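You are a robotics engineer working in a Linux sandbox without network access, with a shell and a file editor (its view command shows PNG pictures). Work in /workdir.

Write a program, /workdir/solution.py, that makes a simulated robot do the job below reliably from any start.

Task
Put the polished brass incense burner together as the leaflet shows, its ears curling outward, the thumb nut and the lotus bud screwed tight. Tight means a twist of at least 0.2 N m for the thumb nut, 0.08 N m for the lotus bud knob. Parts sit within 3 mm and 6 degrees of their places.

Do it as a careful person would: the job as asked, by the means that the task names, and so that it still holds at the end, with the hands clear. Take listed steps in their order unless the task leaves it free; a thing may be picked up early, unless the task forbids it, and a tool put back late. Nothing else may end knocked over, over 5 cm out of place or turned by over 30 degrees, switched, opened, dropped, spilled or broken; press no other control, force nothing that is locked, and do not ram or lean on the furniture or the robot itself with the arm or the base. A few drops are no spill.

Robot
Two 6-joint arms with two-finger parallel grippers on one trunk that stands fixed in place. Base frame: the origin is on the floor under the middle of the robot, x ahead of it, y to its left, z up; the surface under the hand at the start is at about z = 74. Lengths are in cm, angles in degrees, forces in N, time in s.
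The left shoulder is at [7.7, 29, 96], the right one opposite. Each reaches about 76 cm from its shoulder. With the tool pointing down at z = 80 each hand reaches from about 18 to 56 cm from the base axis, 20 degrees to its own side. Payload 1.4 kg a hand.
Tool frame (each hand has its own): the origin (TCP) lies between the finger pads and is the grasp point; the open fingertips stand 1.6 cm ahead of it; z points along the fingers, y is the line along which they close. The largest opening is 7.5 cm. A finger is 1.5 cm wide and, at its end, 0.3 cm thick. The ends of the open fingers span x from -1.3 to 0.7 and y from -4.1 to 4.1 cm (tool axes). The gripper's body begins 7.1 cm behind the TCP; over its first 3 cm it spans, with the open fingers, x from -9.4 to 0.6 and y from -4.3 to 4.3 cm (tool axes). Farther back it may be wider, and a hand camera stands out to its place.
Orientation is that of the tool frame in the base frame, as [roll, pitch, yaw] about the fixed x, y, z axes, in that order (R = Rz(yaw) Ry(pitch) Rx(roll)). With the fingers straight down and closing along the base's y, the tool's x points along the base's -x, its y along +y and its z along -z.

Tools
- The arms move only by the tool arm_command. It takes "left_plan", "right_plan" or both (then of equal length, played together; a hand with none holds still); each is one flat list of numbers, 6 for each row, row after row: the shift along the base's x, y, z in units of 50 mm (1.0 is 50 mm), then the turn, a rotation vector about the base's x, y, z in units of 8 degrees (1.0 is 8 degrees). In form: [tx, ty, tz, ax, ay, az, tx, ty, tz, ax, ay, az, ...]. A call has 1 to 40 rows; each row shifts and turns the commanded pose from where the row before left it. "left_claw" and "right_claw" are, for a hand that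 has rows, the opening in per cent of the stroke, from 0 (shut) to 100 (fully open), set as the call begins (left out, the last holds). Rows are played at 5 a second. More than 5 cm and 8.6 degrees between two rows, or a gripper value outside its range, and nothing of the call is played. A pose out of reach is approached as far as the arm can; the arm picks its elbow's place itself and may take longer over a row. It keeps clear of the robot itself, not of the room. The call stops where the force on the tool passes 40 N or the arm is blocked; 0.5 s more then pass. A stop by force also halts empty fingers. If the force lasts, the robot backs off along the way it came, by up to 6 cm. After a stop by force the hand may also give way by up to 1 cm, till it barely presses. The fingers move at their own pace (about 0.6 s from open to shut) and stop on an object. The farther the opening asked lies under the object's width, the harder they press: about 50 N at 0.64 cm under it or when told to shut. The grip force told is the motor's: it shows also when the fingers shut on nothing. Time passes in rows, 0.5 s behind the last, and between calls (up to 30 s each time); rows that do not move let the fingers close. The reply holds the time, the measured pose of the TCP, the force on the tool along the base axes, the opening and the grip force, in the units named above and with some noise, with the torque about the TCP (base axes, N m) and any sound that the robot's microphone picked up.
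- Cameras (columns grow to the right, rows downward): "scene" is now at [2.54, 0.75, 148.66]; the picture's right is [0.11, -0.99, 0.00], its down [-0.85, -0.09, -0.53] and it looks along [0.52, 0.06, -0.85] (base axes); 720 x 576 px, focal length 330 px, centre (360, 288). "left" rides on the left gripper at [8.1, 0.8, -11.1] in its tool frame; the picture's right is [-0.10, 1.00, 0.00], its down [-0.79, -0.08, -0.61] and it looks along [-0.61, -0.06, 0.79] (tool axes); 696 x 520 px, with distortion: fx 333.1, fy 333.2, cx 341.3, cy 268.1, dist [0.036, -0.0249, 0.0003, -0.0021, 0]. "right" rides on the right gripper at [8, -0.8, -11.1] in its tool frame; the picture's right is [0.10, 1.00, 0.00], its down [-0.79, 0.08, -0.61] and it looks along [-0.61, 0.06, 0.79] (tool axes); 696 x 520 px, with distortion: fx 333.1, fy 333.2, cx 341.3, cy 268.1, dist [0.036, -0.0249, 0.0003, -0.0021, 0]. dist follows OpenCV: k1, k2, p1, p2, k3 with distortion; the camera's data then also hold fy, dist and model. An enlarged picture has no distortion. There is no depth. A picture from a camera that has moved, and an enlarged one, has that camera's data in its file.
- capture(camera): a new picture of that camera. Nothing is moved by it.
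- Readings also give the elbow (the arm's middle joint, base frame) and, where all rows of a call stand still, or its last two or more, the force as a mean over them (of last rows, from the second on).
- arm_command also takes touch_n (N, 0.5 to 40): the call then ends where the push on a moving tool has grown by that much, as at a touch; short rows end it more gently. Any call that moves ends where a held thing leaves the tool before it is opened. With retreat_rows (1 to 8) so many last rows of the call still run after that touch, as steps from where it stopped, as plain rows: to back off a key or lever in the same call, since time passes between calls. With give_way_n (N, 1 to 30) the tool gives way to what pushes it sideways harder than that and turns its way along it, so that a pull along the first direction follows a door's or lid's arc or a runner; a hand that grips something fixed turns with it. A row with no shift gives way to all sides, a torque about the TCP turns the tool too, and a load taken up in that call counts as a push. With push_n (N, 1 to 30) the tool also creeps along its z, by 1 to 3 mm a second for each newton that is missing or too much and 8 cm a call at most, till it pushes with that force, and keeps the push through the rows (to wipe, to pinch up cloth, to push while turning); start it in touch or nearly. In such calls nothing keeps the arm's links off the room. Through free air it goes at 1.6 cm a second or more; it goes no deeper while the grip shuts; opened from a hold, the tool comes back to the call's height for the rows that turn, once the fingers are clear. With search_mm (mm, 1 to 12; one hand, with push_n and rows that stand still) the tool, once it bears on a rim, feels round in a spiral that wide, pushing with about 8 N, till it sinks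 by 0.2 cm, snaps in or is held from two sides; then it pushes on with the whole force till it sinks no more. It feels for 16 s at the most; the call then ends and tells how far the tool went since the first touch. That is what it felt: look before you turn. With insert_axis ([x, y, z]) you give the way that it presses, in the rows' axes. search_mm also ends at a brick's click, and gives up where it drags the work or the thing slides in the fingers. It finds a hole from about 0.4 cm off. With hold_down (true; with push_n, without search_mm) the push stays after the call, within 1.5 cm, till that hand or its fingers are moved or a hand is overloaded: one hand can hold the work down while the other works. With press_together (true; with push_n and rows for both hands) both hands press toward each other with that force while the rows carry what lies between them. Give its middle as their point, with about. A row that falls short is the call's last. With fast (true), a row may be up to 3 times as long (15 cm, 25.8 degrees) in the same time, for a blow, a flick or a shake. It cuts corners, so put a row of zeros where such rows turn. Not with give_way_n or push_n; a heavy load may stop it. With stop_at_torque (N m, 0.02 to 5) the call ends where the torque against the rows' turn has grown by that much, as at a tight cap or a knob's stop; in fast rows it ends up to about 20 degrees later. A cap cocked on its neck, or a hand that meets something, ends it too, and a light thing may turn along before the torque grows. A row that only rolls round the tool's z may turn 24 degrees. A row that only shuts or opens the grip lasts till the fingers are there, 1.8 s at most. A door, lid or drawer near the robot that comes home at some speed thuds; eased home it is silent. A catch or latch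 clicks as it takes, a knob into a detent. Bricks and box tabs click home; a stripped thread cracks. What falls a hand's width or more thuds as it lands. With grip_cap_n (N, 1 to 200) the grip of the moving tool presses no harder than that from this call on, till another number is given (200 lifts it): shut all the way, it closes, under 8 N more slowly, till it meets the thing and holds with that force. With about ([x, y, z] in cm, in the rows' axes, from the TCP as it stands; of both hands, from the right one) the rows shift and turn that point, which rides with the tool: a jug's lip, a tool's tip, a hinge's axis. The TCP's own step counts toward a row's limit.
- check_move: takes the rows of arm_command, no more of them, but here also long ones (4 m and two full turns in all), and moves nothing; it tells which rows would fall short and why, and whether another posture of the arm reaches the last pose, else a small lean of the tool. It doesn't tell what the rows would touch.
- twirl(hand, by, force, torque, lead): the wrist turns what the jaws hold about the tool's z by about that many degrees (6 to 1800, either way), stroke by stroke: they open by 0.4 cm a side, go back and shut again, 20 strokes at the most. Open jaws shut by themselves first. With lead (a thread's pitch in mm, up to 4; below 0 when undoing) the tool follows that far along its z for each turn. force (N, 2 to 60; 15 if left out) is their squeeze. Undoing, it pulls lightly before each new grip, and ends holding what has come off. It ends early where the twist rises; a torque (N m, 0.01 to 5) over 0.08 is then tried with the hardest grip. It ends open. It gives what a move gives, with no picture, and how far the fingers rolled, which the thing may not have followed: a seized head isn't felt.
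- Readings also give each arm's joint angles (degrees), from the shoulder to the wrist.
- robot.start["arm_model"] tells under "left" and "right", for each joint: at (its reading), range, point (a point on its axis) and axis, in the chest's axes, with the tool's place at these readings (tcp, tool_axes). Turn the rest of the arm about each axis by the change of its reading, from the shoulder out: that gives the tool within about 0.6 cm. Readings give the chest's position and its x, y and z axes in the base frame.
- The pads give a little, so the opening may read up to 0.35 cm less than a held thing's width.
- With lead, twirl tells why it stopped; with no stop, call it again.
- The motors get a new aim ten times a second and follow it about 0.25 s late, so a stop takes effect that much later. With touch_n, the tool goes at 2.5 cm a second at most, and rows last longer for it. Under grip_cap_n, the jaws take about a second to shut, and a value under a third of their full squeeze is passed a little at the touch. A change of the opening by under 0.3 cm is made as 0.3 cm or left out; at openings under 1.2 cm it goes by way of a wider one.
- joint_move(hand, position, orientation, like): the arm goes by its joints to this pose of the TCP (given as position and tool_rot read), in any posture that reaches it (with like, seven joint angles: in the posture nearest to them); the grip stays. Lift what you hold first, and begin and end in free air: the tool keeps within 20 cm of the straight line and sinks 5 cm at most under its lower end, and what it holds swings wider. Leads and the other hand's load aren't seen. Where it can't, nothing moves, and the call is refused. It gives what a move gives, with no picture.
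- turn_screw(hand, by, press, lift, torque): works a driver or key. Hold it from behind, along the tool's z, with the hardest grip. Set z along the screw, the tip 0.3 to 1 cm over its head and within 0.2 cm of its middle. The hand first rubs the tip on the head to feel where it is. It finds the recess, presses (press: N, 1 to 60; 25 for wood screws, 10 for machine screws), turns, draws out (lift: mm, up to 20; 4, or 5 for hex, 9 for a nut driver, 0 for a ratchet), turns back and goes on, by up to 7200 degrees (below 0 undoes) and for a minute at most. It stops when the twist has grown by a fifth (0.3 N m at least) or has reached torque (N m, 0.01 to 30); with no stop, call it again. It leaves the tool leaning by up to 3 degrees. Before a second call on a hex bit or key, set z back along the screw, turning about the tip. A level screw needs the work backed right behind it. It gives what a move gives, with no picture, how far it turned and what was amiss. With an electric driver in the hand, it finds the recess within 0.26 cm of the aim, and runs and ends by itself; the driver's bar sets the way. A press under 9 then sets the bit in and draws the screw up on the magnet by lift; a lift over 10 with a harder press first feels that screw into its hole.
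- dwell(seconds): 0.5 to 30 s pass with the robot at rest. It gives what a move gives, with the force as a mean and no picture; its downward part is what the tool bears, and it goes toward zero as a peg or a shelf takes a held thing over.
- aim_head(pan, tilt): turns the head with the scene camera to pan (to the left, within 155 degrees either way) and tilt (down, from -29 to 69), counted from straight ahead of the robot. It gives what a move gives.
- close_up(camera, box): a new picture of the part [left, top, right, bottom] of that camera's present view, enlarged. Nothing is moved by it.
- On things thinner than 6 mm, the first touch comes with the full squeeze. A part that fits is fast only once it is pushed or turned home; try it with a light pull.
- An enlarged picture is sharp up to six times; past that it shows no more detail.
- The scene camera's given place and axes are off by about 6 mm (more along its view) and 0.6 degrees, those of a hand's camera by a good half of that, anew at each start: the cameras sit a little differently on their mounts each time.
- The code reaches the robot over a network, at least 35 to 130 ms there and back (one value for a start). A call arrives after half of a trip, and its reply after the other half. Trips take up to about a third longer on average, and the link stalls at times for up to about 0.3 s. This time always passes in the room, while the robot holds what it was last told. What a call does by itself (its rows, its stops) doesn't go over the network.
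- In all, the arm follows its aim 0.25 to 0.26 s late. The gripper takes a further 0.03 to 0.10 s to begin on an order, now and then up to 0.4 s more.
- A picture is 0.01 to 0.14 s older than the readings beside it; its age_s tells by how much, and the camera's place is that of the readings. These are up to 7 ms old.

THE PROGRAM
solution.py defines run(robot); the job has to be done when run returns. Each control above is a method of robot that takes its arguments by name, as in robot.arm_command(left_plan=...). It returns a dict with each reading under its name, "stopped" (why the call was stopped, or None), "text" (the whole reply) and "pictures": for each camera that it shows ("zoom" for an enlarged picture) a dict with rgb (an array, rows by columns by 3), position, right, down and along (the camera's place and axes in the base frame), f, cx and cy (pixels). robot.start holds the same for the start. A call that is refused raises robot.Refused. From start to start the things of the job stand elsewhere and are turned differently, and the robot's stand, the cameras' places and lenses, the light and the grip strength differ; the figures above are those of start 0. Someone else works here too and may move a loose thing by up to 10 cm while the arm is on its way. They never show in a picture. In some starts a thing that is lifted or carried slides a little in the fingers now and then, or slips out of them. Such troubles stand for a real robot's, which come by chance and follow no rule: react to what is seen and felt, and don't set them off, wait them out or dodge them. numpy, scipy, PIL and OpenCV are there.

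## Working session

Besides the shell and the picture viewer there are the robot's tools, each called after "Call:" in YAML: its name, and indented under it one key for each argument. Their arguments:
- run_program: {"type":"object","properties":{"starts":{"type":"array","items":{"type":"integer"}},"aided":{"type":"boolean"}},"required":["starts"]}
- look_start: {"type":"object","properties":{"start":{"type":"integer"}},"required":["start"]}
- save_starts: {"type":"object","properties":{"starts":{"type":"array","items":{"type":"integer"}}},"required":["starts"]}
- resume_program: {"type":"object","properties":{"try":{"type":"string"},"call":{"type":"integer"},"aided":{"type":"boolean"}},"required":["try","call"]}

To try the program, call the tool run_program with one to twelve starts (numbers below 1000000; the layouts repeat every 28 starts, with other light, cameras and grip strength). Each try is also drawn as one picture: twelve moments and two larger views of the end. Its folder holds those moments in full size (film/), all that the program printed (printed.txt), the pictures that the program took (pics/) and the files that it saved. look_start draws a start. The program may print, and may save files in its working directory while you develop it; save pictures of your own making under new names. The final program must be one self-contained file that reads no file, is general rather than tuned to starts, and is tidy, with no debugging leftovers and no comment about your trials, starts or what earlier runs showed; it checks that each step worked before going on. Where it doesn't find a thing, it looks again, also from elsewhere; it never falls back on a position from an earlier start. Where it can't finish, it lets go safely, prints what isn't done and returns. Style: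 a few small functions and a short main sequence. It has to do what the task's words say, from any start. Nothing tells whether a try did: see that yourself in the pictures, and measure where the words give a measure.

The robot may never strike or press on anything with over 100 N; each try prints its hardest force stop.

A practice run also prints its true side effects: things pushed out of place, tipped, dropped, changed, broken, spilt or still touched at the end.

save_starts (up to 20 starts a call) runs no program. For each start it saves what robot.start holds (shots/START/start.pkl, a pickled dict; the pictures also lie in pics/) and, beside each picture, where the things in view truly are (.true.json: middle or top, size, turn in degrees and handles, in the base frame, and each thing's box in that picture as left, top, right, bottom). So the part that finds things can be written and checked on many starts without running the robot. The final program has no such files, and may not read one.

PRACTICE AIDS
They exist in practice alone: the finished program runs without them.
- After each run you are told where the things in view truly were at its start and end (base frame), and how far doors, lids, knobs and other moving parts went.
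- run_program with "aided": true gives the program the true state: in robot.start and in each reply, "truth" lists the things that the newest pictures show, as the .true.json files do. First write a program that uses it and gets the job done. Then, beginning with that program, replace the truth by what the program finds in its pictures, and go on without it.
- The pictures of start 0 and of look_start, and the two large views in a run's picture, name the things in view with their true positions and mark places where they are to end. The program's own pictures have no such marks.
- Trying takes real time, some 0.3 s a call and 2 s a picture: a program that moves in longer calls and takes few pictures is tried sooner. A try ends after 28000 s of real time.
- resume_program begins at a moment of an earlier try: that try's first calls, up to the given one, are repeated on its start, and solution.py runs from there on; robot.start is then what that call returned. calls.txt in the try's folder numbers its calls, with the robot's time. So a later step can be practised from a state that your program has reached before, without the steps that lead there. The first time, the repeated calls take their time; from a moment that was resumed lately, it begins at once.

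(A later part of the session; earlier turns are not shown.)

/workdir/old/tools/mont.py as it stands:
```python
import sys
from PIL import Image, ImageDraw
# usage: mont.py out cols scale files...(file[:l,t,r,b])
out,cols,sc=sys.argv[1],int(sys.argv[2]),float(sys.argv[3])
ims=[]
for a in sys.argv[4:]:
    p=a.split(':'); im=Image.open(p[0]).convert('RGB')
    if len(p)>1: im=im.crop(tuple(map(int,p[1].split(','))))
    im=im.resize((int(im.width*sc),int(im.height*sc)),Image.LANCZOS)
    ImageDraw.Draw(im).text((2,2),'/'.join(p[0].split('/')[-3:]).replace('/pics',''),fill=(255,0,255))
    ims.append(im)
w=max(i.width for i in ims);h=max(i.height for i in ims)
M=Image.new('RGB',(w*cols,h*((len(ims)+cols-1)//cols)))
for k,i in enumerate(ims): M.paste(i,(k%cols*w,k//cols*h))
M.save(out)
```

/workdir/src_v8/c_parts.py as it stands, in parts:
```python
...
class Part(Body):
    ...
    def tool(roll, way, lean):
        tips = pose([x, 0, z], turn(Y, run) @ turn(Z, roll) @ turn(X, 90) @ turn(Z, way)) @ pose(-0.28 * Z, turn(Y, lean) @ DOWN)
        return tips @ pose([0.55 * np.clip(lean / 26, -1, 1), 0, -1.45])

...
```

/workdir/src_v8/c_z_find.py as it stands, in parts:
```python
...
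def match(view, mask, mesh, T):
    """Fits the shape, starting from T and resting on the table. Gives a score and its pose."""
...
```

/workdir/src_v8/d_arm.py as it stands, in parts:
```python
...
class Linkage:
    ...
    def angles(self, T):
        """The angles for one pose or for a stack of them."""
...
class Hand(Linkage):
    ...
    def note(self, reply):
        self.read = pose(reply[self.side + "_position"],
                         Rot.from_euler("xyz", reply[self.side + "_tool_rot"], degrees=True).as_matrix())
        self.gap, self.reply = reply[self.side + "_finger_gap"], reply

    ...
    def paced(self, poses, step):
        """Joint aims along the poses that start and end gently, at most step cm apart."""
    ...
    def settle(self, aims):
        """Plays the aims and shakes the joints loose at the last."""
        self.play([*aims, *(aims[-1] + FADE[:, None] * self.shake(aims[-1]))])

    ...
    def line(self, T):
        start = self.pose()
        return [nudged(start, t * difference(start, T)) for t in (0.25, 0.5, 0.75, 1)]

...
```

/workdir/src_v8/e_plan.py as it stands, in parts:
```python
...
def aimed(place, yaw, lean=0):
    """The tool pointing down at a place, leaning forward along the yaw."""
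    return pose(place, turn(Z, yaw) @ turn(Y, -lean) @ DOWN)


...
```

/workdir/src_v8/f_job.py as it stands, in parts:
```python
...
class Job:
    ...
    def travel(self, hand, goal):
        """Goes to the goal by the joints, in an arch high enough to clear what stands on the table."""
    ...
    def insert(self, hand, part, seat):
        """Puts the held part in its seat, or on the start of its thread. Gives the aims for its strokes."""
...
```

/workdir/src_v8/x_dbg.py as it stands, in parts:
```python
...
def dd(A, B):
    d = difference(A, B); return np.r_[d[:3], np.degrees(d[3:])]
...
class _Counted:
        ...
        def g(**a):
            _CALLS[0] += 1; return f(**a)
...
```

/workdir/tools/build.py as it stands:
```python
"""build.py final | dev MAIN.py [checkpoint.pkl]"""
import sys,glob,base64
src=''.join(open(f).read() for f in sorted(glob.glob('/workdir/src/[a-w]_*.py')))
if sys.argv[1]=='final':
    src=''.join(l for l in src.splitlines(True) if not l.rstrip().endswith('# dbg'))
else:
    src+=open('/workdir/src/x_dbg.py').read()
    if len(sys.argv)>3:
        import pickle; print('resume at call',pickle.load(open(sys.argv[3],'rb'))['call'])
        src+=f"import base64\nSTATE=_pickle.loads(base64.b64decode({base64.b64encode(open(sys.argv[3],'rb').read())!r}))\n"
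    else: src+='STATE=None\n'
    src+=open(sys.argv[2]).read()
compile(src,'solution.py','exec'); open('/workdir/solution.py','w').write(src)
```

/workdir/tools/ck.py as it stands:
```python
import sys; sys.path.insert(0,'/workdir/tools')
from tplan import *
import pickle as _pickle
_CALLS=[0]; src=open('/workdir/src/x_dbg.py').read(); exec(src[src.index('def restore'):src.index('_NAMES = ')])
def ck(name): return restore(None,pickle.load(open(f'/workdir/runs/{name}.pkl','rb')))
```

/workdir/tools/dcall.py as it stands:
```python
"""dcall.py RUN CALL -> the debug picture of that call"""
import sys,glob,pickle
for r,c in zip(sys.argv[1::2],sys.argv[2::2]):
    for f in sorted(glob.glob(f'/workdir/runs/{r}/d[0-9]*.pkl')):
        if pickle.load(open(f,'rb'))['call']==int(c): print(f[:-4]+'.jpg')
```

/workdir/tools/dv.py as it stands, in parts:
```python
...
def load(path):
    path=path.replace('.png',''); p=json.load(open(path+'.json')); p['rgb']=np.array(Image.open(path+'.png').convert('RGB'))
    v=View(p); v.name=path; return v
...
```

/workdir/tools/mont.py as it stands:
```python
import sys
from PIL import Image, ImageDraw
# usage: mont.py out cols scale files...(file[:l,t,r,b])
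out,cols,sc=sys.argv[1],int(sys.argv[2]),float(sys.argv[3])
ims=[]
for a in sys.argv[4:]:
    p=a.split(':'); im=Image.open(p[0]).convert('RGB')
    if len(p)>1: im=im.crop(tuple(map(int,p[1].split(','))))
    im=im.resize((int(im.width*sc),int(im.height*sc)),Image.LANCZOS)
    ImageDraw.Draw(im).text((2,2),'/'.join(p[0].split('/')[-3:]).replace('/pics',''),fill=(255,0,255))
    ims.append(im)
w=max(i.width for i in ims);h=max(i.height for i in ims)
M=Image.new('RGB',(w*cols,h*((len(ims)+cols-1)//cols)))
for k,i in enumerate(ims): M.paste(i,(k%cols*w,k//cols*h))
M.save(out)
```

Call:
resume_program:
  try: "037_start16"
  call: 324

```text
start 16: the program ran to its end; ended at 2441 s after 361 calls; force stops 0; side effects: burner ear0 is still touched; burner ear1 is still touched; picture: runs/043_start16/film.png
truly, at the start (base frame, cm): brass plinth middle [51.2, 16.1, 79.0], turned -90.0 degrees; burner stem middle [35.6, 49.9, 76.0], turned -164.0 degrees; burner bowl middle [54.5, 45.7, 78.1], turned -71.0 degrees; burner ear middle [57.6, 0.0, 78.3], turned 90.0 degrees; burner ear middle [57.6, -9.9, 78.3], turned -90.0 degrees; pierced burner lid middle [43.2, -1.0, 77.6], turned 102.0 degrees; thumb nut middle [54.1, -12.2, 76.3], turned 3.0 degrees; lotus bud knob middle [44.6, -12.5, 76.8], turned -90.0 degrees; square red lacquer board middle [51.4, -5.0, 75.3], turned -90.0 degrees; long red lacquer board middle [53.1, 41.5, 74.4], turned -89.0 degrees
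truly, at the end (base frame, cm): brass plinth middle [30.5, -10.3, 79.0], turned -66.0 degrees; burner stem middle [30.6, -10.2, 78.2], turned 114.0 degrees; burner bowl middle [30.5, -10.3, 83.5], turned -68.0 degrees; burner ear middle [36.9, -24.4, 88.9], turned 158.0 degrees; burner ear middle [33.5, -18.0, 86.6], turned -68.0 degrees; pierced burner lid middle [46.3, -0.8, 77.6], turned 100.0 degrees; thumb nut middle [30.5, -10.3, 84.1], turned 58.0 degrees; lotus bud knob middle [47.4, -12.3, 76.8], turned -92.0 degrees; square red lacquer board middle [54.4, -5.0, 75.3], turned -92.0 degrees
```

```bash
cd /workdir; grep -v '^      \.' runs/043_start16/log.txt | grep -v -e sink -e CHECKP -e burner -e lift| sed -E "s/, \('lid.*//; s/  +/ /g" | cut -c1-150
```

```text
[335 59s] survey 54 [('second', [56.0, -4.0, 77.0, -0.9])
[335 60s] plan second ear 0.7 right 0 use 1 [ 17 61 51 50 -25 101] [ 71 118 0 202 31 -149] [27. -3. 83.] [0. 0. 1.]
[338 98s] look second ear 0.9 jump [-0.97 0.02 -0.37 0.1 -0.14 -0.87] part [55.6 -3.7 77.48] [ 0.28 -0.35 -0.9 ] -0.252 
[338 99s] plan second ear 0.7 right 0 use 1 [ 17 64 43 56 -25 100] [ 71 118 0 204 32 -148] [27. -3. 83.] [0. 0. 1.]
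[342 117s] grip second ear 0.48 52.8 [ 0.16 0.26 -0.17 0.1 -0.11 -0.11]
[343 123s] REPLY stopped in row 12 (right hand): the held thing left the tool; the commanded pose is now the measured one [('stopped in row 12 (right 
[343 123s] TROUBLE the right arm was stopped in row 12 (right hand): the held thing left the tool; the commanded pose is now the measured one
[354 160s] survey 54 [('second', [56.0, -4.0, 77.0, -0.91])
[354 161s] plan second ear 0.57 right 0 use 1 [ 17 70 31 66 -26 98] [ 71 118 0 204 32 -148] [27. -3. 83.] [0. 0. 1.]
[357 178s] look second ear 0.89 jump [-0.28 -0.14 0.07 1.28 -0.88 -0.46] part [55.81 -3.72 77.51] [ 0.23 -0.35 -0.91] -0.192 
[357 201s] plan second ear 0.39 right 1 use 2 [ 26 49 75 11 -20 -45] [ -6 64 46 74 -23 12] [ 50. -26. 76.] [-0.8 0.5 -0.3]
[359 241s] look second ear 0.82 jump [ 0.12 0.95 -0.45 -0.02 -0.26 0.6 ] part [55.83 -3.68 77.47] [ 0.24 -0.33 -0.91] -0.198 
[359 256s] plan second ear 0.66 right 1 use 2 [ 17 68 33 62 -51 -78] [ -5 57 56 65 -23 -2] [ 50. -25. 76.] [-0.9 0.1 -0.3]
[361 279s] look second ear 0.92 jump [ 0.14 -0.48 0.04 1.82 -0.29 -0.11] part [55.8 -3.79 77.56] [ 0.23 -0.37 -0.9 ] -0.191 
[361 305s] plan second ear 0.5 right 1 use 2 [ 18 69 30 64 -47 -77] [ -3 57 55 66 -21 -1] [ 50. -25. 76.] [-0.9 0.1 -0.3]
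[367 346s] grip second ear 0.48 52.8 [ 0.23 0.5 0.16 0.32 -0.68 -0.13]
[377 399s] look second ear 0.93 jump [-0.5 1.79 0.9 -2.55 2.06 -7.52] part [ 46.1 -24.93 74.27] [-0.94 0.34 0. ] 1.0 
[377 400s] plan second ear 0.7 right 0 use 1 [ 5 54 62 56 7 14] [ 75 58 146 -94 50 -171] [27. -3. 83.] [0. 0. 1.]
[380 408s] look second ear 0.93 jump [ 0.43 0.73 0.94 -3.65 2.71 3.07] part [ 46.73 -26.59 74.23] [-0.99 0.17 -0.01] 1.0 
[380 409s] plan second ear 0.7 right 0 use 1 [ 3 51 70 48 4 15] [ 74 59 145 -93 51 -164] [27. -3. 83.] [0. 0. 1.]
[382 415s] look second ear 0.78 jump [ 0.14 0.05 0.01 -2.93 2. -0.85] part [ 46.72 -26.55 74.35] [-0.98 0.18 0.05] 0.997 
[386 431s] grip second ear 0.79 53.0 [-0.1 -0.09 0.1 -0.3 0.26 -0.16]
[387 436s] REPLY stopped in row 13 (right hand): the held thing left the tool; the commanded pose is now the measured one [('stopped in row 13 (right 
[387 436s] TROUBLE the right arm was stopped in row 13 (right hand): the held thing left the tool; the commanded pose is now the measured one
[399 478s] survey 50 [('second', [46.0, -29.0, 75.0, 0.06])
[399 480s] plan second ear 0.7 right 0 use 1 [-2 59 54 66 -2 16] [ 73 79 135 -122 50 -177] [27. -3. 83.] [0. 0. 1.]
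[403 505s] look second ear 0.8 jump [-0.98 -0.42 0.33 -0.2 -1.91 -3.17] part [ 46.41 -28.52 74.61] [-0.96 0.28 0.02] 1.0 
[403 506s] plan second ear 0.7 right 0 use 1 [-2 64 44 72 -2 13] [ 72 78 135 -120 47 -177] [27. -3. 83.] [0. 0. 1.]
[405 512s] look second ear 0.74 jump [ 0.04 -0.3 -0.05 -0.2 -1.87 0.02] part [ 46.41 -28.52 74.61] [-0.96 0.28 -0.01] 1.0 
[408 527s] grip second ear 0.82 52.6 [ 0.09 -0.04 0.15 -0.12 -0.37 -0.23]
[409 541s] meeting 1.18 1.2 (array([ 36., -25., 87.]), array([-27., 37., 110., 55., -66., 69.]))
[410 558s] plan second ear 1.18 left 0 use 0 [-70 45 60 25 -23 42] [-64 -1 133 0 3 93] [27. -3. 83.] [0. 0. 1.]
[413 575s] look second ear 0.69 jump [-1.29 -0.72 -0.54 1.53 2. -0.63] part [ 35.46 -22.59 88.67] [0.15 0.36 0.92] 0.383 
[413 575s] plan second ear 1.18 left 0 use 0 [-69 49 51 34 -26 39] [-61 -3 135 -3 3 95] [27. -3. 83.] [0. 0. 1.]
[415 584s] look second ear 0.75 jump [ 0.05 0.25 -0.19 0.4 0.27 -0. ] part [ 35.45 -22.59 88.67] [0.15 0.36 0.92] 0.382 
[419 607s] grip second ear 2.26 53.2 [-0.02 -0.03 -0.08 -0.04 0.17 0.02]
[423 633s] FETCHED 0 2
[434 671s] survey 54 [('second', [55.0, -2.0, 75.0, -0.05])
[434 684s] plan second ear 0.06 left 1 use 2 [-33 71 36 39 16 21] [-37 35 104 28 -38 -69] [32. 14. 74.] [ 1. -0.2 0. ]
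[437 710s] look second ear 0.8 jump [-0.15 -0.74 -0.53 -0.88 1.25 0.03] part [54.64 -1.95 74.55] [-0.27 -0.96 -0. ] 1.0 
[437 721s] plan second ear 0.06 left 1 use 2 [-32 68 39 37 15 22] [-36 34 106 26 -39 -67] [32. 14. 74.] [ 1. -0.2 0. ]
[439 735s] look second ear 0.78 jump [ 0.05 0.1 0.01 0.09 -0.17 0.3 ] part [54.64 -1.96 74.56] [-0.27 -0.96 -0. ] 1.0 
[443 751s] grip second ear 2.21 52.7 [ 0.31 -0.42 0.06 -0.42 -0.21 0.33]
[453 807s] look second ear 0.83 jump [ 0.71 -0.31 0.46 -1.78 -2.5 3.03] part [36.44 14.94 74.26] [ 0.99 -0.17 -0. ] 1.0 
[453 830s] plan second ear 0.7 left 1 use 2 [-29 33 103 31 -24 -58] [-30 34 101 34 -25 -63] [32. 14. 74.] [ 1. -0.2 0. ]
[456 851s] look second ear 0.83 jump [-0.14 0.4 0.41 -1.47 -2.99 -2.22] part [35.59 15.38 74.26] [ 0.97 -0.26 -0.01] 1.0 
[456 874s] plan second ear 0.7 left 1 use 2 [-30 36 98 38 -25 -61] [-30 38 95 41 -26 -66] [32. 14. 74.] [ 1. -0.2 0. ]
[458 897s] look second ear 0.8 jump [ 0.13 0.04 -0.05 0.34 -0.88 -0.64] part [35.59 15.38 74.27] [ 0.97 -0.26 -0. ] 1.0 
[461 905s] grip second ear 2.18 53.5 [ 0.4 -0.18 -0.03 -0.6 -0.18 -0.61]
[471 950s] look second ear 0.83 jump [ 0.21 0.06 0.06 -1.05 0.36 7.61] part [36.18 14.96 74.3 ] [ 0.98 -0.18 0.01] 1.0 
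[471 975s] plan second ear 0.7 left 1 use 2 [-24 42 87 48 -11 -53] [-40 39 93 41 -5 -19] [29. 13. 74.] [ 0.3 -0.9 0. ]
[474 1006s] look second ear 0.86 jump [ 0.23 0.32 -0.16 -0.47 -0.32 -2.03] part [36.16 15.12 74.26] [ 0.94 -0.34 -0.01] 1.0 
[474 1029s] plan second ear 0.7 left 1 use 2 [-25 42 86 50 -12 -56] [-41 39 92 42 -6 -21] [29. 13. 74.] [ 0.3 -0.9 0. ]
[476 1057s] look second ear 0.83 jump [-0.02 -0.18 0.12 -0.4 -0.17 -0.42] part [36.16 15.12 74.26] [ 0.94 -0.34 -0. ] 1.0 
[479 1067s] grip second ear 2.18 53.3 [ 0.29 -0.13 0.07 -0.65 -0.59 -0.12]
[488 1119s] look second ear 0.87 jump [ 0.42 -0.05 -0.05 0.1 0.71 6.6 ] part [31.02 9.89 74.3 ] [ 0.34 -0.94 0.01] 1.0 
[488 1120s] plan second ear 0.7 right 0 use 1 [ 59 66 41 67 -12 -46] [ 74 56 146 -88 46 -163] [27. -3. 83.] [0. 0. 1.]
[492 1137s] look second ear 0.8 jump [ 1.37 1.87 -0.86 2.78 0.9 -0.09] part [30.86 10.04 74.21] [ 0.27 -0.96 -0.01] 1.0 
[492 1138s] plan second ear 0.7 right 0 use 1 [ 60 61 49 66 -9 -46] [ 75 58 152 -95 47 -166] [27. -3. 83.] [0. 0. 1.]
[494 1145s] look second ear 0.82 jump [ 0.1 0.28 -0.18 0.1 -0.55 0.7 ] part [30.87 10.04 74.2 ] [ 0.27 -0.96 -0. ] 1.0 
[497 1156s] grip second ear 0.77 53.0 [ 0.1 0.35 0.19 0.55 -0.79 -0.31]
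[498 1171s] meeting 0.99 1.2 (array([ 46., -25., 87.]), array([-10., 29., 87., 65., -25., 100.]))
[500 1195s] plan second ear 0.99 left 0 use 0 [-52 48 75 -17 7 31] [-56 -1 128 12 20 96] [27. -3. 83.] [0. 0. 1.]
[503 1207s] look second ear 0.8 jump [ 1.43 -0.68 -1.03 3.14 -3.65 -0.91] part [ 45.75 -22.15 87.39] [0.27 0.74 0.62] 0.786 
[503 1207s] plan second ear 0.99 left 0 use 0 [-52 44 80 -19 7 26] [-55 -6 130 12 22 91] [27. -3. 83.] [0. 0. 1.]
[505 1213s] look second ear 0.83 jump [-0.12 -0.18 0.07 0.78 1. 0.21] part [ 45.75 -22.16 87.4 ] [0.27 0.74 0.62] 0.784 
[507 1219s] grip second ear 2.21 53.3 [-0.09 0.07 -0.15 0.01 0.13 0.32]
[511 1236s] FETCHED 1 0
[522 1268s] survey 53 [('second', [57.0, -5.0, 75.0, -0.04])
[522 1283s] plan second ear 0.01 right 0 use 1 [28 64 41 55 8 19] [ 41 111 0 192 -15 172] [27. -3. 83.] [0. 0. 1.]
[525 1300s] look second ear 0.8 jump [-1.86 -0.91 -0.09 -1.78 3.33 1.63] part [56.82 -4.73 74.82] [0.99 0.13 0.01] -1.0 
[525 1325s] plan second ear 0.01 right 0 use 1 [28 66 38 53 9 20] [ 41 108 0 190 -16 172] [27. -3. 83.] [0. 0. 1.]
[527 1339s] look second ear 0.78 jump [ 0.01 0.01 0.04 -0.57 0.65 0.47] part [56.82 -4.74 74.82] [0.99 0.13 0. ] -1.0 
[532 1354s] grip second ear 0.0 36.4 [ 1.19 0.91 0.97 1.63 -2.52 0.35]
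[533 1355s] no grip 0.0 36.3 [-3.4, -0.8, 5.7]
[533 1355s] TROUBLE the second ear is not in the fingers
[542 1379s] survey 54 [('second', [59.0, -5.0, 75.0, -0.04])
[542 1403s] plan second ear 0.07 right 0 use 1 [27 70 31 56 9 21] [ 41 108 0 190 -16 172] [27. -3. 83.] [0. 0. 1.]
[545 1420s] look second ear 0.81 jump [-0.09 0.06 0.06 -0.47 0.26 0.07] part [58.52 -5.25 74.79] [0.99 0.11 0. ] -1.0 
[545 1447s] plan second ear 0.07 right 0 use 1 [27 69 32 54 9 21] [ 41 108 0 189 -16 171] [27. -3. 83.] [0. 0. 1.]
[547 1460s] look second ear 0.79 jump [ 0.04 -0.14 -0.07 0.46 -0.21 -0.03] part [58.52 -5.25 74.79] [0.99 0.11 0. ] -1.0 
[552 1472s] grip second ear 0.77 52.4 [ 0.4 0.22 -0.14 0.45 -0.21 0.22]
[553 1481s] meeting 1.2 1.2 (array([31., 10., 87.]), array([ 47., 36., 72., 55., -43., -85.]))
[554 1491s] plan second ear 1.2 left 0 use 0 [-10 5 116 53 51 72] [-38 10 119 15 32 -71] [27. -3. 83.] [0. 0. 1.]
[557 1501s] look second ear 0.31 jump [-0.03 -0.99 -0.14 1.4 -1.41 -1.02] part [29.86 12.93 86.66] [-0.72 0.64 0.28] -0.933 
[557 1501s] TROUBLE the second ear is not where it was
[570 1540s] look second ear 0.83 jump [ 0.35 -0.26 -0.12 0.64 1.26 -0.92] part [26.11 10.32 74.2 ] [-0.86 0.5 -0.02] -1.0 
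[579 1563s] survey 52 [('second', [26.0, 11.0, 75.0, -0.2])
[579 1564s] plan second ear 0.67 right 0 use 1 [ 48 47 80 42 -17 80] [ 42 116 0 182 -17 -9] [27. -3. 83.] [0. 0. 1.]
[583 1579s] look second ear 0.79 jump [ 0.68 0.21 0.78 0.02 0.55 -1.14] part [26.39 11.34 74.71] [-0.83 0.54 -0.12] -0.975 
[583 1580s] plan second ear 0.7 right 0 use 1 [ 47 50 77 46 -21 78] [ 43 117 0 180 -17 -8] [27. -3. 83.] [0. 0. 1.]
[585 1584s] look second ear 0.82 jump [ 0.01 -0.21 0.34 0.14 -1.42 -0.77] part [26.38 11.34 74.76] [-0.84 0.54 -0.11] -0.976 
[588 1589s] grip second ear 0.79 53.1 [ 0.11 0.23 0.26 0.68 0.18 -0.43]
[589 1599s] meeting 1.2 1.2 (array([36., 10., 87.]), array([ 35., 58., 48., 70., -46., 76.]))
[590 1606s] plan second ear 1.2 left 0 use 0 [-16 15 97 63 36 69] [-34 21 108 26 48 -60] [27. -3. 83.] [0. 0. 1.]
[593 1615s] look second ear 0.74 jump [ 0.52 -0.3 1.17 2.59 2.31 4.47] part [34.86 13.04 86.75] [-0.72 0.63 0.29] -0.927 
[593 1615s] plan second ear 1.2 left 0 use 0 [-14 15 101 61 39 76] [-32 24 108 25 53 -54] [27. -3. 83.] [0. 0. 1.]
[595 1620s] look second ear 0.86 jump [ 0.08 -0.43 -0.31 -0.58 1.58 1.34] part [34.88 13.07 86.76] [-0.72 0.64 0.29] -0.928 
[597 1625s] grip second ear 2.21 53.1 [ 0. 0.04 -0.04 0.01 -0.22 -0.22]
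[601 1639s] FETCHED 2 2
[603 1646s] REPLY None [('heard', 'thud')]
[612 1664s] survey 55 [('second', [56.0, -1.0, 75.0, 0.03])
[612 1678s] plan second ear 0.21 right 1 use 2 [ 21 70 37 55 -36 -58] [ 4 30 121 -8 -11 -12] [ 50. -26. 74.] [-0.9 0.5 0. ]
[615 1694s] look second ear 0.86 jump [-0.76 0.27 -1. 1.52 -0.95 -0.59] part [56.37 -0.94 74.58] [-0.81 -0.59 -0. ] 1.0 
[615 1709s] plan second ear 0.13 right 1 use 2 [ 21 74 26 64 -35 -59] [ 3 28 118 -2 -10 -13] [ 50. -26. 74.] [-0.9 0.5 0. ]
[617 1720s] look second ear 0.87 jump [ 0.17 -0.24 0.11 -0.3 0.07 -0.21] part [56.38 -0.94 74.57] [-0.81 -0.59 -0. ] 1.0 
[620 1728s] grip second ear 2.09 52.6 [ 0.2 0.48 0.16 0.37 -0.65 0.04]
[630 1761s] look second ear 0.85 jump [ 0.53 -0.01 0.79 -0.75 1.55 5.26] part [ 47.08 -24.76 74.27] [-0.87 0.5 -0. ] 1.0 
[630 1762s] plan second ear 0.7 right 0 use 1 [ 4 52 65 54 8 37] [ 75 57 147 -92 48 -165] [27. -3. 83.] [0. 0. 1.]
[633 1769s] look second ear 0.9 jump [ 0.11 -0.34 0.6 0.83 0.95 0.11] part [ 46.74 -25.31 74.25] [-0.82 0.57 -0.01] 1.0 
[633 1770s] plan second ear 0.7 right 0 use 1 [ 5 52 67 52 9 38] [ 76 61 146 -96 49 -166] [27. -3. 83.] [0. 0. 1.]
[635 1774s] look second ear 0.87 jump [ 0.13 -0.12 -0.14 0.21 -0.54 0.28] part [ 46.74 -25.31 74.25] [-0.82 0.57 -0. ] 1.0 
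[640 1786s] grip second ear 0.77 53.2 [ 0.47 0.04 0.05 0.34 -0.41 0.2 ]
[641 1798s] meeting 0.87 1.2 (array([36., 10., 87.]), array([ 33., 64., 48., 65., -64., 75.]))
[642 1814s] plan second ear 0.85 left 0 use 0 [-69 25 104 44 -74 -6] [-56 -1 128 12 20 96] [27. -3. 83.] [0. 0. 1.]
[644 1820s] held up [-27.74 11.7 16.71 -17.87 -17.56 -14.25] [-78.92 29.23 93.22 81.74 -72.93 -38.98] [2.1, -1.5, 0.7] [ 32.93 16.73 102.09]
[644 1820s] TROUBLE the left arm is held up on its way
[648 1831s] held up [ 10.96 -12.21 11.5 -6.35 13.77 -5.67] [33.36 11.22 78.36 95.09 -1.32 1.01] [-2.1, -1.9, 0.2] [30.96 45.5 97.72]
[648 1831s] TROUBLE the left arm is held up on its way
[660 1873s] look second ear 0.93 jump [ 0.04 -0.37 0.01 0.38 -0.35 0.39] part [ 46.19 -24.91 74.27] [-0.34 0.94 -0. ] 1.0 
[661 1875s] held up [ 4.41 -2.04 -6.67 0.12 3.27 -8.35] [ 68.06 20.23 57.43 101. -1.32 -2.28] [-3.2, -6.6, -3.8] [17.75 57.74 98.42]
[661 1875s] TROUBLE the left arm is held up on its way
[664 1884s] held up [ 6.28 -5.64 -3.45 -0.44 1.98 -5.9 ] [33.36 11.22 78.36 95.09 -1.32 1.01] [-0.1, 0.4, -0.3] [27.36 42.58 94.95]
[664 1884s] TROUBLE the left arm is held up on its way
[673 1901s] survey 52 [('second', [45.0, -24.0, 75.0, 0.05])
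[673 1902s] plan second ear 0.7 right 0 use 1 [ 0 53 65 64 1 68] [ 75 80 136 -124 50 179] [27. -3. 83.] [0. 0. 1.]
[676 1910s] look second ear 0.92 jump [-0.65 0.88 0.52 -0.36 0.11 2.21] part [ 45.33 -23.7 74.67] [-0.37 0.93 0.01] 1.0 
[676 1911s] plan second ear 0.7 right 0 use 1 [-1 55 63 64 1 68] [ 74 79 133 -121 51 179] [27. -3. 83.] [0. 0. 1.]
[678 1914s] look second ear 0.86 jump [ 0.02 -0.16 0.12 1.9 0.57 -0.19] part [ 45.35 -23.68 74.8 ] [-0.37 0.93 0.03] 0.999 
[681 1920s] grip second ear 0.79 53.3 [ 0.25 0.01 -0. 0.42 -0.74 -0.15]
[682 1930s] meeting 1.18 1.2 (array([ 36., -25., 87.]), array([-27., 32., 115., 45., -62., 79.]))
[683 1940s] plan second ear 1.18 left 0 use 0 [-71 51 47 38 -27 38] [-67 0 129 8 -4 88] [27. -3. 83.] [0. 0. 1.]
[685 1949s] held up [ 0.53 -14.53 19.01 -17.48 16.13 -6.87] [-73.6 38.19 59.83 38.75 -29.22 36.36] [2.5, 9.3, 1.5] [ 34.25 -18.17 93.37]
[685 1949s] TROUBLE the left arm is held up on its way
```

```bash
cd /workdir && grep -v '^      \.' runs/043_start16/log.txt | sed -n '/^\[685/,$p' | grep -v -e sink -e CHECKP -e burner -e lift| sed -E "s/, \('lid.*//; s/  +/ /g" | cut -c1-150 | tail -n +3 | head -20; grep -A3 -E '^\[(642|683) ' runs/043_start16/log.txt | grep travel; grep -h "left the tool" runs/03[07]_*/log.txt | grep REPLY | cut -c1-60; python3 - <<'E'
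import glob,pickle
for f in sorted(glob.glob('runs/043_start16/d*look*.pkl')):
    c=pickle.load(open(f,'rb'))['call']
    if c in (413,503,525,527,557,593): print(c,f[:-4]+'.jpg')
E
```

```text
      . travel left [25.92  8.23 92.68] [-79.  30.  93.  82. -73. -39.] [0.6, 2.1, 2.2, 2.5, 2.5, 2.5]
      . travel left [ 31.24 -17.94  94.85] [-74.  39.  59.  39. -29.  36.] [2.5, 2.5, 2.5, 2.5, 2.5, 2.5]
[255 809s] REPLY stopped in row 6 (right hand): the held thi
[62 209s] REPLY stopped in row 4 (left hand): the held thing
[343 1222s] REPLY stopped in row 8 (right hand): the held th
[41 135s] REPLY stopped in row 7 (left hand): the held thing
[387 1354s] REPLY stopped in row 8 (right hand): the held th
[64 210s] REPLY stopped in row 9 (left hand): the held thing
[122 406s] REPLY stopped in row 13 (left hand): the held thi
[40 154s] REPLY stopped in row 8 (left hand): the held thing
[58 203s] REPLY stopped in row 4 (left hand): the held thing
[368 1683s] REPLY stopped in row 6 (right hand): the held th
[44 177s] REPLY stopped in row 5 (left hand): the held thing
[319 1221s] REPLY stopped in row 5 (left hand): the held thi
413 runs/043_start16/d013_look_second_ear.jpg
503 runs/043_start16/d027_look_second_ear.jpg
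525 runs/043_start16/d030_look_second_ear.jpg
527 runs/043_start16/d031_look_second_ear.jpg
557 runs/043_start16/d035_look_second_ear.jpg
593 runs/043_start16/d040_look_second_ear.jpg
```

```bash
cd /workdir && python3 tools/mont.py v/a.png 3 0.8 runs/043_start16/d0{13,27,30,31,35,40}*.jpg; tail -3 runs/043_start16/log.txt | cut -c1-200; tail -5 runs/043_start16/printed.txt; tail -4 runs/043_start16/calls.txt | cut -c1-200
```

```text
      . travel left [ 31.24 -17.94  94.85] [-74.  39.  59.  39. -29.  36.] [2.5, 2.5, 2.5, 2.5, 2.5, 2.5]
[685 1949s] held up [  0.53 -14.53  19.01 -17.48  16.13  -6.87] [-73.6   38.19  59.83  38.75 -29.22  36.36] [2.5, 9.3, 1.5] [ 34.25 -18.17  93.37]
[685 1949s] TROUBLE the left arm is held up on its way
682 2417.9 s arm_command
683 2430.6 s arm_command
684 2432.5 s arm_command
685 2440.8 s arm_command
```

View /workdir/v/a.png

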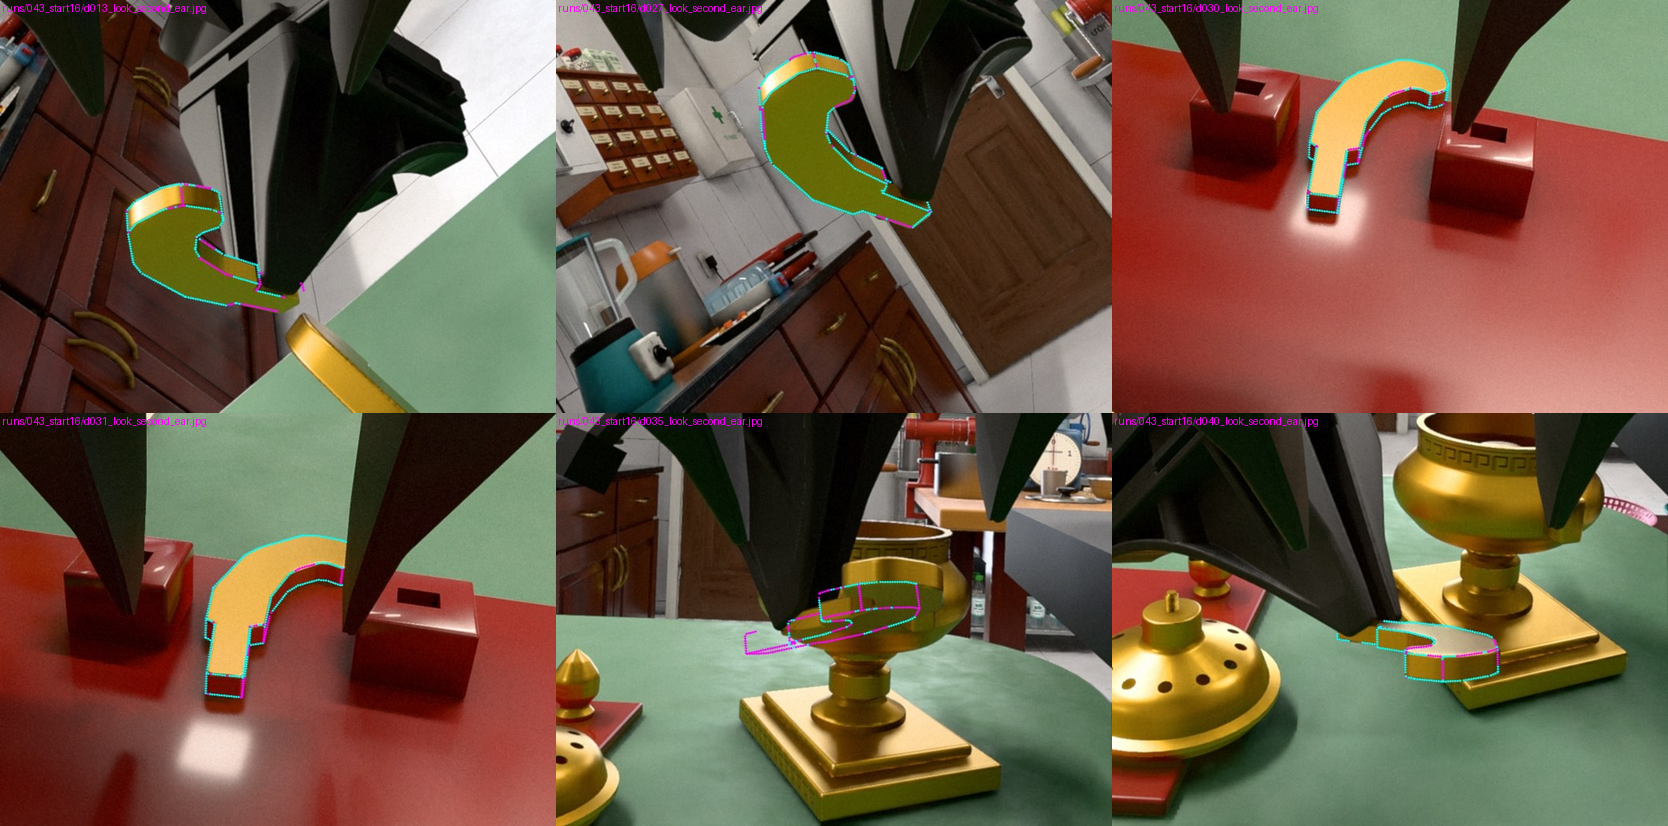

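```bash
cd /workdir && cat > tools/t25.py <<'E'
import sys; sys.path.insert(0,'/workdir/tools')
from ck import *
print(sorted(glob.glob('runs/043_start16/ck_*')))
job=ck('043_start16/ck_at673'); h=job.hands[0]; print('err',h.error[:3],np.degrees(h.error[3:]),'droop',np.degrees(h.droop))
print('673',dd(h.tool(h.aim),h.read))
for miss,aim,pos in (([-27.74,11.7,16.71,-17.87,-17.56,-14.25],[-78.92,29.23,93.22,81.74,-72.93,-38.98],[32.93,16.73,102.09]),([10.96,-12.21,11.5,-6.35,13.77,-5.67],[33.36,11.22,78.36,95.09,-1.32,1.01],[30.96,45.5,97.72]),([4.41,-2.04,-6.67,0.12,3.27,-8.35],[68.06,20.23,57.43,101,-1.32,-2.28],[17.75,57.74,98.42]),([6.28,-5.64,-3.45,-0.44,1.98,-5.9],[33.36,11.22,78.36,95.09,-1.32,1.01],[27.36,42.58,94.95]),([0.53,-14.53,19.01,-17.48,16.13,-6.87],[-73.6,38.19,59.83,38.75,-29.22,36.36],[34.25,-18.17,93.37])):
    q=np.radians(aim); r=h.tool(q-h.droop-np.radians(miss)); print(dd(h.tool(q),r), r[:3,3]-pos)
for n in (612,):
    j=ck(f'043_start16/ck_at{n}'); g=j.hands[0]; print(n,dd(g.tool(g.aim),g.read))
E
python3 tools/t25.py; sed -n '/^64[2-9] /p' runs/043_start16/calls.txt; grep -n "def \|text" tools/dcall.py | head
```

```text
['runs/043_start16/ck_at335.pkl', 'runs/043_start16/ck_at354.pkl', 'runs/043_start16/ck_at399.pkl', 'runs/043_start16/ck_at434.pkl', 'runs/043_start16/ck_at522.pkl', 'runs/043_start16/ck_at542.pkl', 'runs/043_start16/ck_at579.pkl', 'runs/043_start16/ck_at612.pkl', 'runs/043_start16/ck_at673.pkl']
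err [-1.93  0.25 -0.16] [-1.45 -5.17 -2.84] droop [-0.06 -1.16  0.52  0.1   0.    0.49]
673 [ -0.13  -2.12  -3.54  -4.28   9.41 -11.87]
[ 6.94 10.26  8.8  -5.56 17.96 27.61] [-0.  0. -0.]
[  3.47   0.8   -0.77   7.51  13.4  -17.95] [-0.  0. -0.]
[  0.02  -1.94  -3.63  -7.54   6.47 -12.37] [ 0.02  0.04 -0.01]
[ -0.13  -2.12  -3.54  -4.28   9.41 -11.87] [ 0. -0. -0.]
[  2.78   1.51  -2.38  21.1  -10.59   5.04] [-0.   -0.    0.01]
612 [ 0.26  0.16 -0.33 -0.25  0.47  0.55]
642 2297.8 s arm_command
643 2299.8 s arm_command
644 2304.0 s arm_command
645 2305.8 s arm_command
646 2307.0 s arm_command
647 2310.8 s arm_command
648 2315.7 s arm_command
649 2317.5 s arm_command
```

```bash
cd /workdir && cat > tools/exp6.py <<'E'
import re
def run(robot):
    robot = _Counted(robot)
    job = Job(robot); L, R = job.hands
    for p in job.parts: p.T=None
    def say(tag):
        r=L.reply; print(tag, r['time_s'], r['stopped'], dd(L.tool(L.aim), L.read), '|', ' '.join(l for l in r['text'].splitlines() if not re.match(r'(left|right|chest|head|time)', l))[:500])
    home=L.read
    job.travel(R, aimed([32, -5, 98], 40, 0))
    L.settle(L.paced(L.line(aimed([32, -12, 98], -60, 20)), 4)); say('into')
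    L.settle(L.paced(L.line(home), 4)); say('back')
    L.settle(L.paced(L.line(aimed([72, 30, 98], 0, 0)), 4)); say('far')
    L.settle(L.paced(L.line(home), 4)); say('back')
    r = robot.joint_move(hand='left', position=[30,20,98], orientation=[180,0,180]); L.note(r); L.aim=L.angles(aimed([30,20,98],0)); say('joint')
    L.settle(L.paced(L.line(home), 4)); say('back')
E
python3 tools/build.py dev tools/exp6.py
```

```text
(no output)
```

Call:
run_program:
  starts: [0]
  aided: true

```text
start 0: the program ran to its end; ended at 15 s after 7 calls; force stops 0; side effects: none; picture: runs/044_start0/film.png
truly, at the start (base frame, cm): brass plinth middle [52.0, 9.6, 79.0], turned -109.0 degrees; burner stem middle [35.3, 36.2, 76.4], turned -44.0 degrees; burner bowl middle [54.5, 43.6, 78.1], turned -156.0 degrees; burner ear middle [57.2, -10.1, 78.3], turned 90.0 degrees; burner ear middle [57.2, -19.9, 78.3], turned -90.0 degrees; pierced burner lid middle [42.3, -10.9, 77.6], turned -60.0 degrees; thumb nut middle [50.5, -22.5, 76.3], turned -90.0 degrees; lotus bud knob middle [59.1, -32.1, 75.4], turned 91.0 degrees; long red lacquer board middle [49.3, 33.6, 74.4], turned -86.0 degrees; square red lacquer board middle [51.0, -15.0, 75.3], turned -90.0 degrees
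truly, at the end (base frame, cm): brass plinth middle [52.0, 9.6, 79.0], turned -109.0 degrees; burner stem middle [35.3, 36.2, 76.4], turned -44.0 degrees; burner bowl middle [54.5, 43.6, 78.1], turned -156.0 degrees; burner ear middle [57.2, -10.1, 78.3], turned 90.0 degrees; burner ear middle [57.2, -19.9, 78.3], turned -90.0 degrees; pierced burner lid middle [42.3, -10.9, 77.6], turned -60.0 degrees; thumb nut middle [50.5, -22.5, 76.3], turned -90.0 degrees; lotus bud knob middle [59.1, -32.1, 75.4], turned 91.0 degrees; square red lacquer board middle [51.0, -15.0, 75.3], turned -90.0 degrees; long red lacquer board middle [49.3, 33.6, 74.4], turned -86.0 degrees; incense burner leaflet middle [73.7, 0.9, 87.3], turned -92.0 degrees
into 6.8 None [-1.8  25.47  0.75  9.93 18.27 57.65] | 
back 8.6 None [ 2.11 10.84  1.11  3.73  6.91 22.79] | 
far 9.6 None [-19.18  -4.76  14.31   3.44   4.6   23.78] | 
back 10.4 None [ 2.86 11.26  1.03  3.69  6.86 23.9 ] | 
joint 11.4 None [ 0.2   0.09 -0.03  0.3   0.    0.3 ] | 
back 14.9 None [-0.02  0.04 -0.08  0.1   0.2   0.2 ] |
```

```bash
cd /workdir && python3 - <<'E'
s=open('tools/exp6.py').read()
s=s.replace("' '.join(l for l in r['text'].splitlines() if not re.match(r'(left|right|chest|head|time)', l))[:500]","re.sub(r'(left|right|chest|head)[ _][a-z_ ,]+: [-\\d.,\\[\\] ]+;?','',r['text'])[:500]")
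s=s.replace("    r = robot.joint_move","    print([k for k in L.reply]); return\n    r = robot.joint_move")
open('tools/exp6.py','w').write(s)
E
python3 tools/build.py dev tools/exp6.py
```

```text
(no output)
```

Call:
run_program:
  starts: [0]
  aided: true

```text
start 0: the program ran to its end; ended at 11 s after 5 calls; force stops 0; side effects: none; picture: runs/045_start0/film.png
truly, at the start (base frame, cm): brass plinth middle [52.0, 9.6, 79.0], turned -109.0 degrees; burner stem middle [35.3, 36.2, 76.4], turned -44.0 degrees; burner bowl middle [54.5, 43.6, 78.1], turned -156.0 degrees; burner ear middle [57.2, -10.1, 78.3], turned 90.0 degrees; burner ear middle [57.2, -19.9, 78.3], turned -90.0 degrees; pierced burner lid middle [42.3, -10.9, 77.6], turned -60.0 degrees; thumb nut middle [50.5, -22.5, 76.3], turned -90.0 degrees; lotus bud knob middle [59.1, -32.1, 75.4], turned 91.0 degrees; long red lacquer board middle [49.3, 33.6, 74.4], turned -86.0 degrees; square red lacquer board middle [51.0, -15.0, 75.3], turned -90.0 degrees
truly, at the end (base frame, cm): brass plinth middle [52.0, 9.6, 79.0], turned -109.0 degrees; burner stem middle [35.3, 36.2, 76.4], turned -44.0 degrees; burner bowl middle [54.5, 43.6, 78.1], turned -156.0 degrees; burner ear middle [57.2, -10.1, 78.3], turned 90.0 degrees; burner ear middle [57.2, -19.9, 78.3], turned -90.0 degrees; pierced burner lid middle [42.3, -10.9, 77.6], turned -60.0 degrees; thumb nut middle [50.5, -22.5, 76.3], turned -90.0 degrees; lotus bud knob middle [59.1, -32.1, 75.4], turned 91.0 degrees; long red lacquer board middle [49.3, 33.6, 74.4], turned -86.0 degrees; square red lacquer board middle [51.0, -15.0, 75.3], turned -90.0 degrees; incense burner leaflet middle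 [73.7, 0.9, 87.3], turned -92.0 degrees
into 6.9 None [-1.75 25.46  0.73  9.86 18.19 57.75] | time_s: 6.9








left hand out of reach, approached as far as the arm can: row 2 (row 2: the arm would meet the other arm; short by 1.6 cm and 4.0 degrees)








left joints allow a turn about the tool's z of: [0.0, -90.0]



back 8.7 None [ 2.15 10.88  1.14  3.74  6.82 23.  ] | time_s: 8.7








left hand out of reach, approached as far as the arm can: row 6 (row 6: joint 4 at its end (1 is at the shoulder); short by 1.9 cm and 4.0 degrees)








left joints allow a turn about the tool's z of: [160.0, -90.0]



far 9.7 None [-19.22  -4.89  14.31   3.35   4.57  23.59] | time_s: 9.7








left hand out of reach, approached as far as the arm can: row 2 (row 2: joint 4 at its end (1 is at the shoulder); short by 2.4 cm and 2.0 degrees)








left joints allow a turn about the tool's z of: [150.0, -90.0]



back 10.5 None [ 2.92 11.08  1.03  3.63  6.64 23.91] | time_s: 10.5








left hand out of reach, approached as far as the arm can: row 1 (row 1: joint 4 at its end (1 is at the shoulder); short by 1.0 cm and 1.0 degrees)








left joints allow a turn about the tool's z of: [160.0, -90.0]



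['stopped', 'text', 'time_s', 'left_position', 'left_tool_rot', 'left_ft_force', 'left_torque', 'left_finger_gap', 'left_gripper_force', 'left_joint angles', 'left_elbow', 'left hand out of reach, approached as far as the arm can', 'right_position', 'right_tool_rot', 'right_ft_force', 'right_torque', 'right_finger_gap', 'right_gripper_force', 'right_joint angles', 'right_elbow', "left joints allow a turn about the tool's z of", 'chest position', 'chest axes', 'head pan, tilt', 'truth', 'pictures']
```

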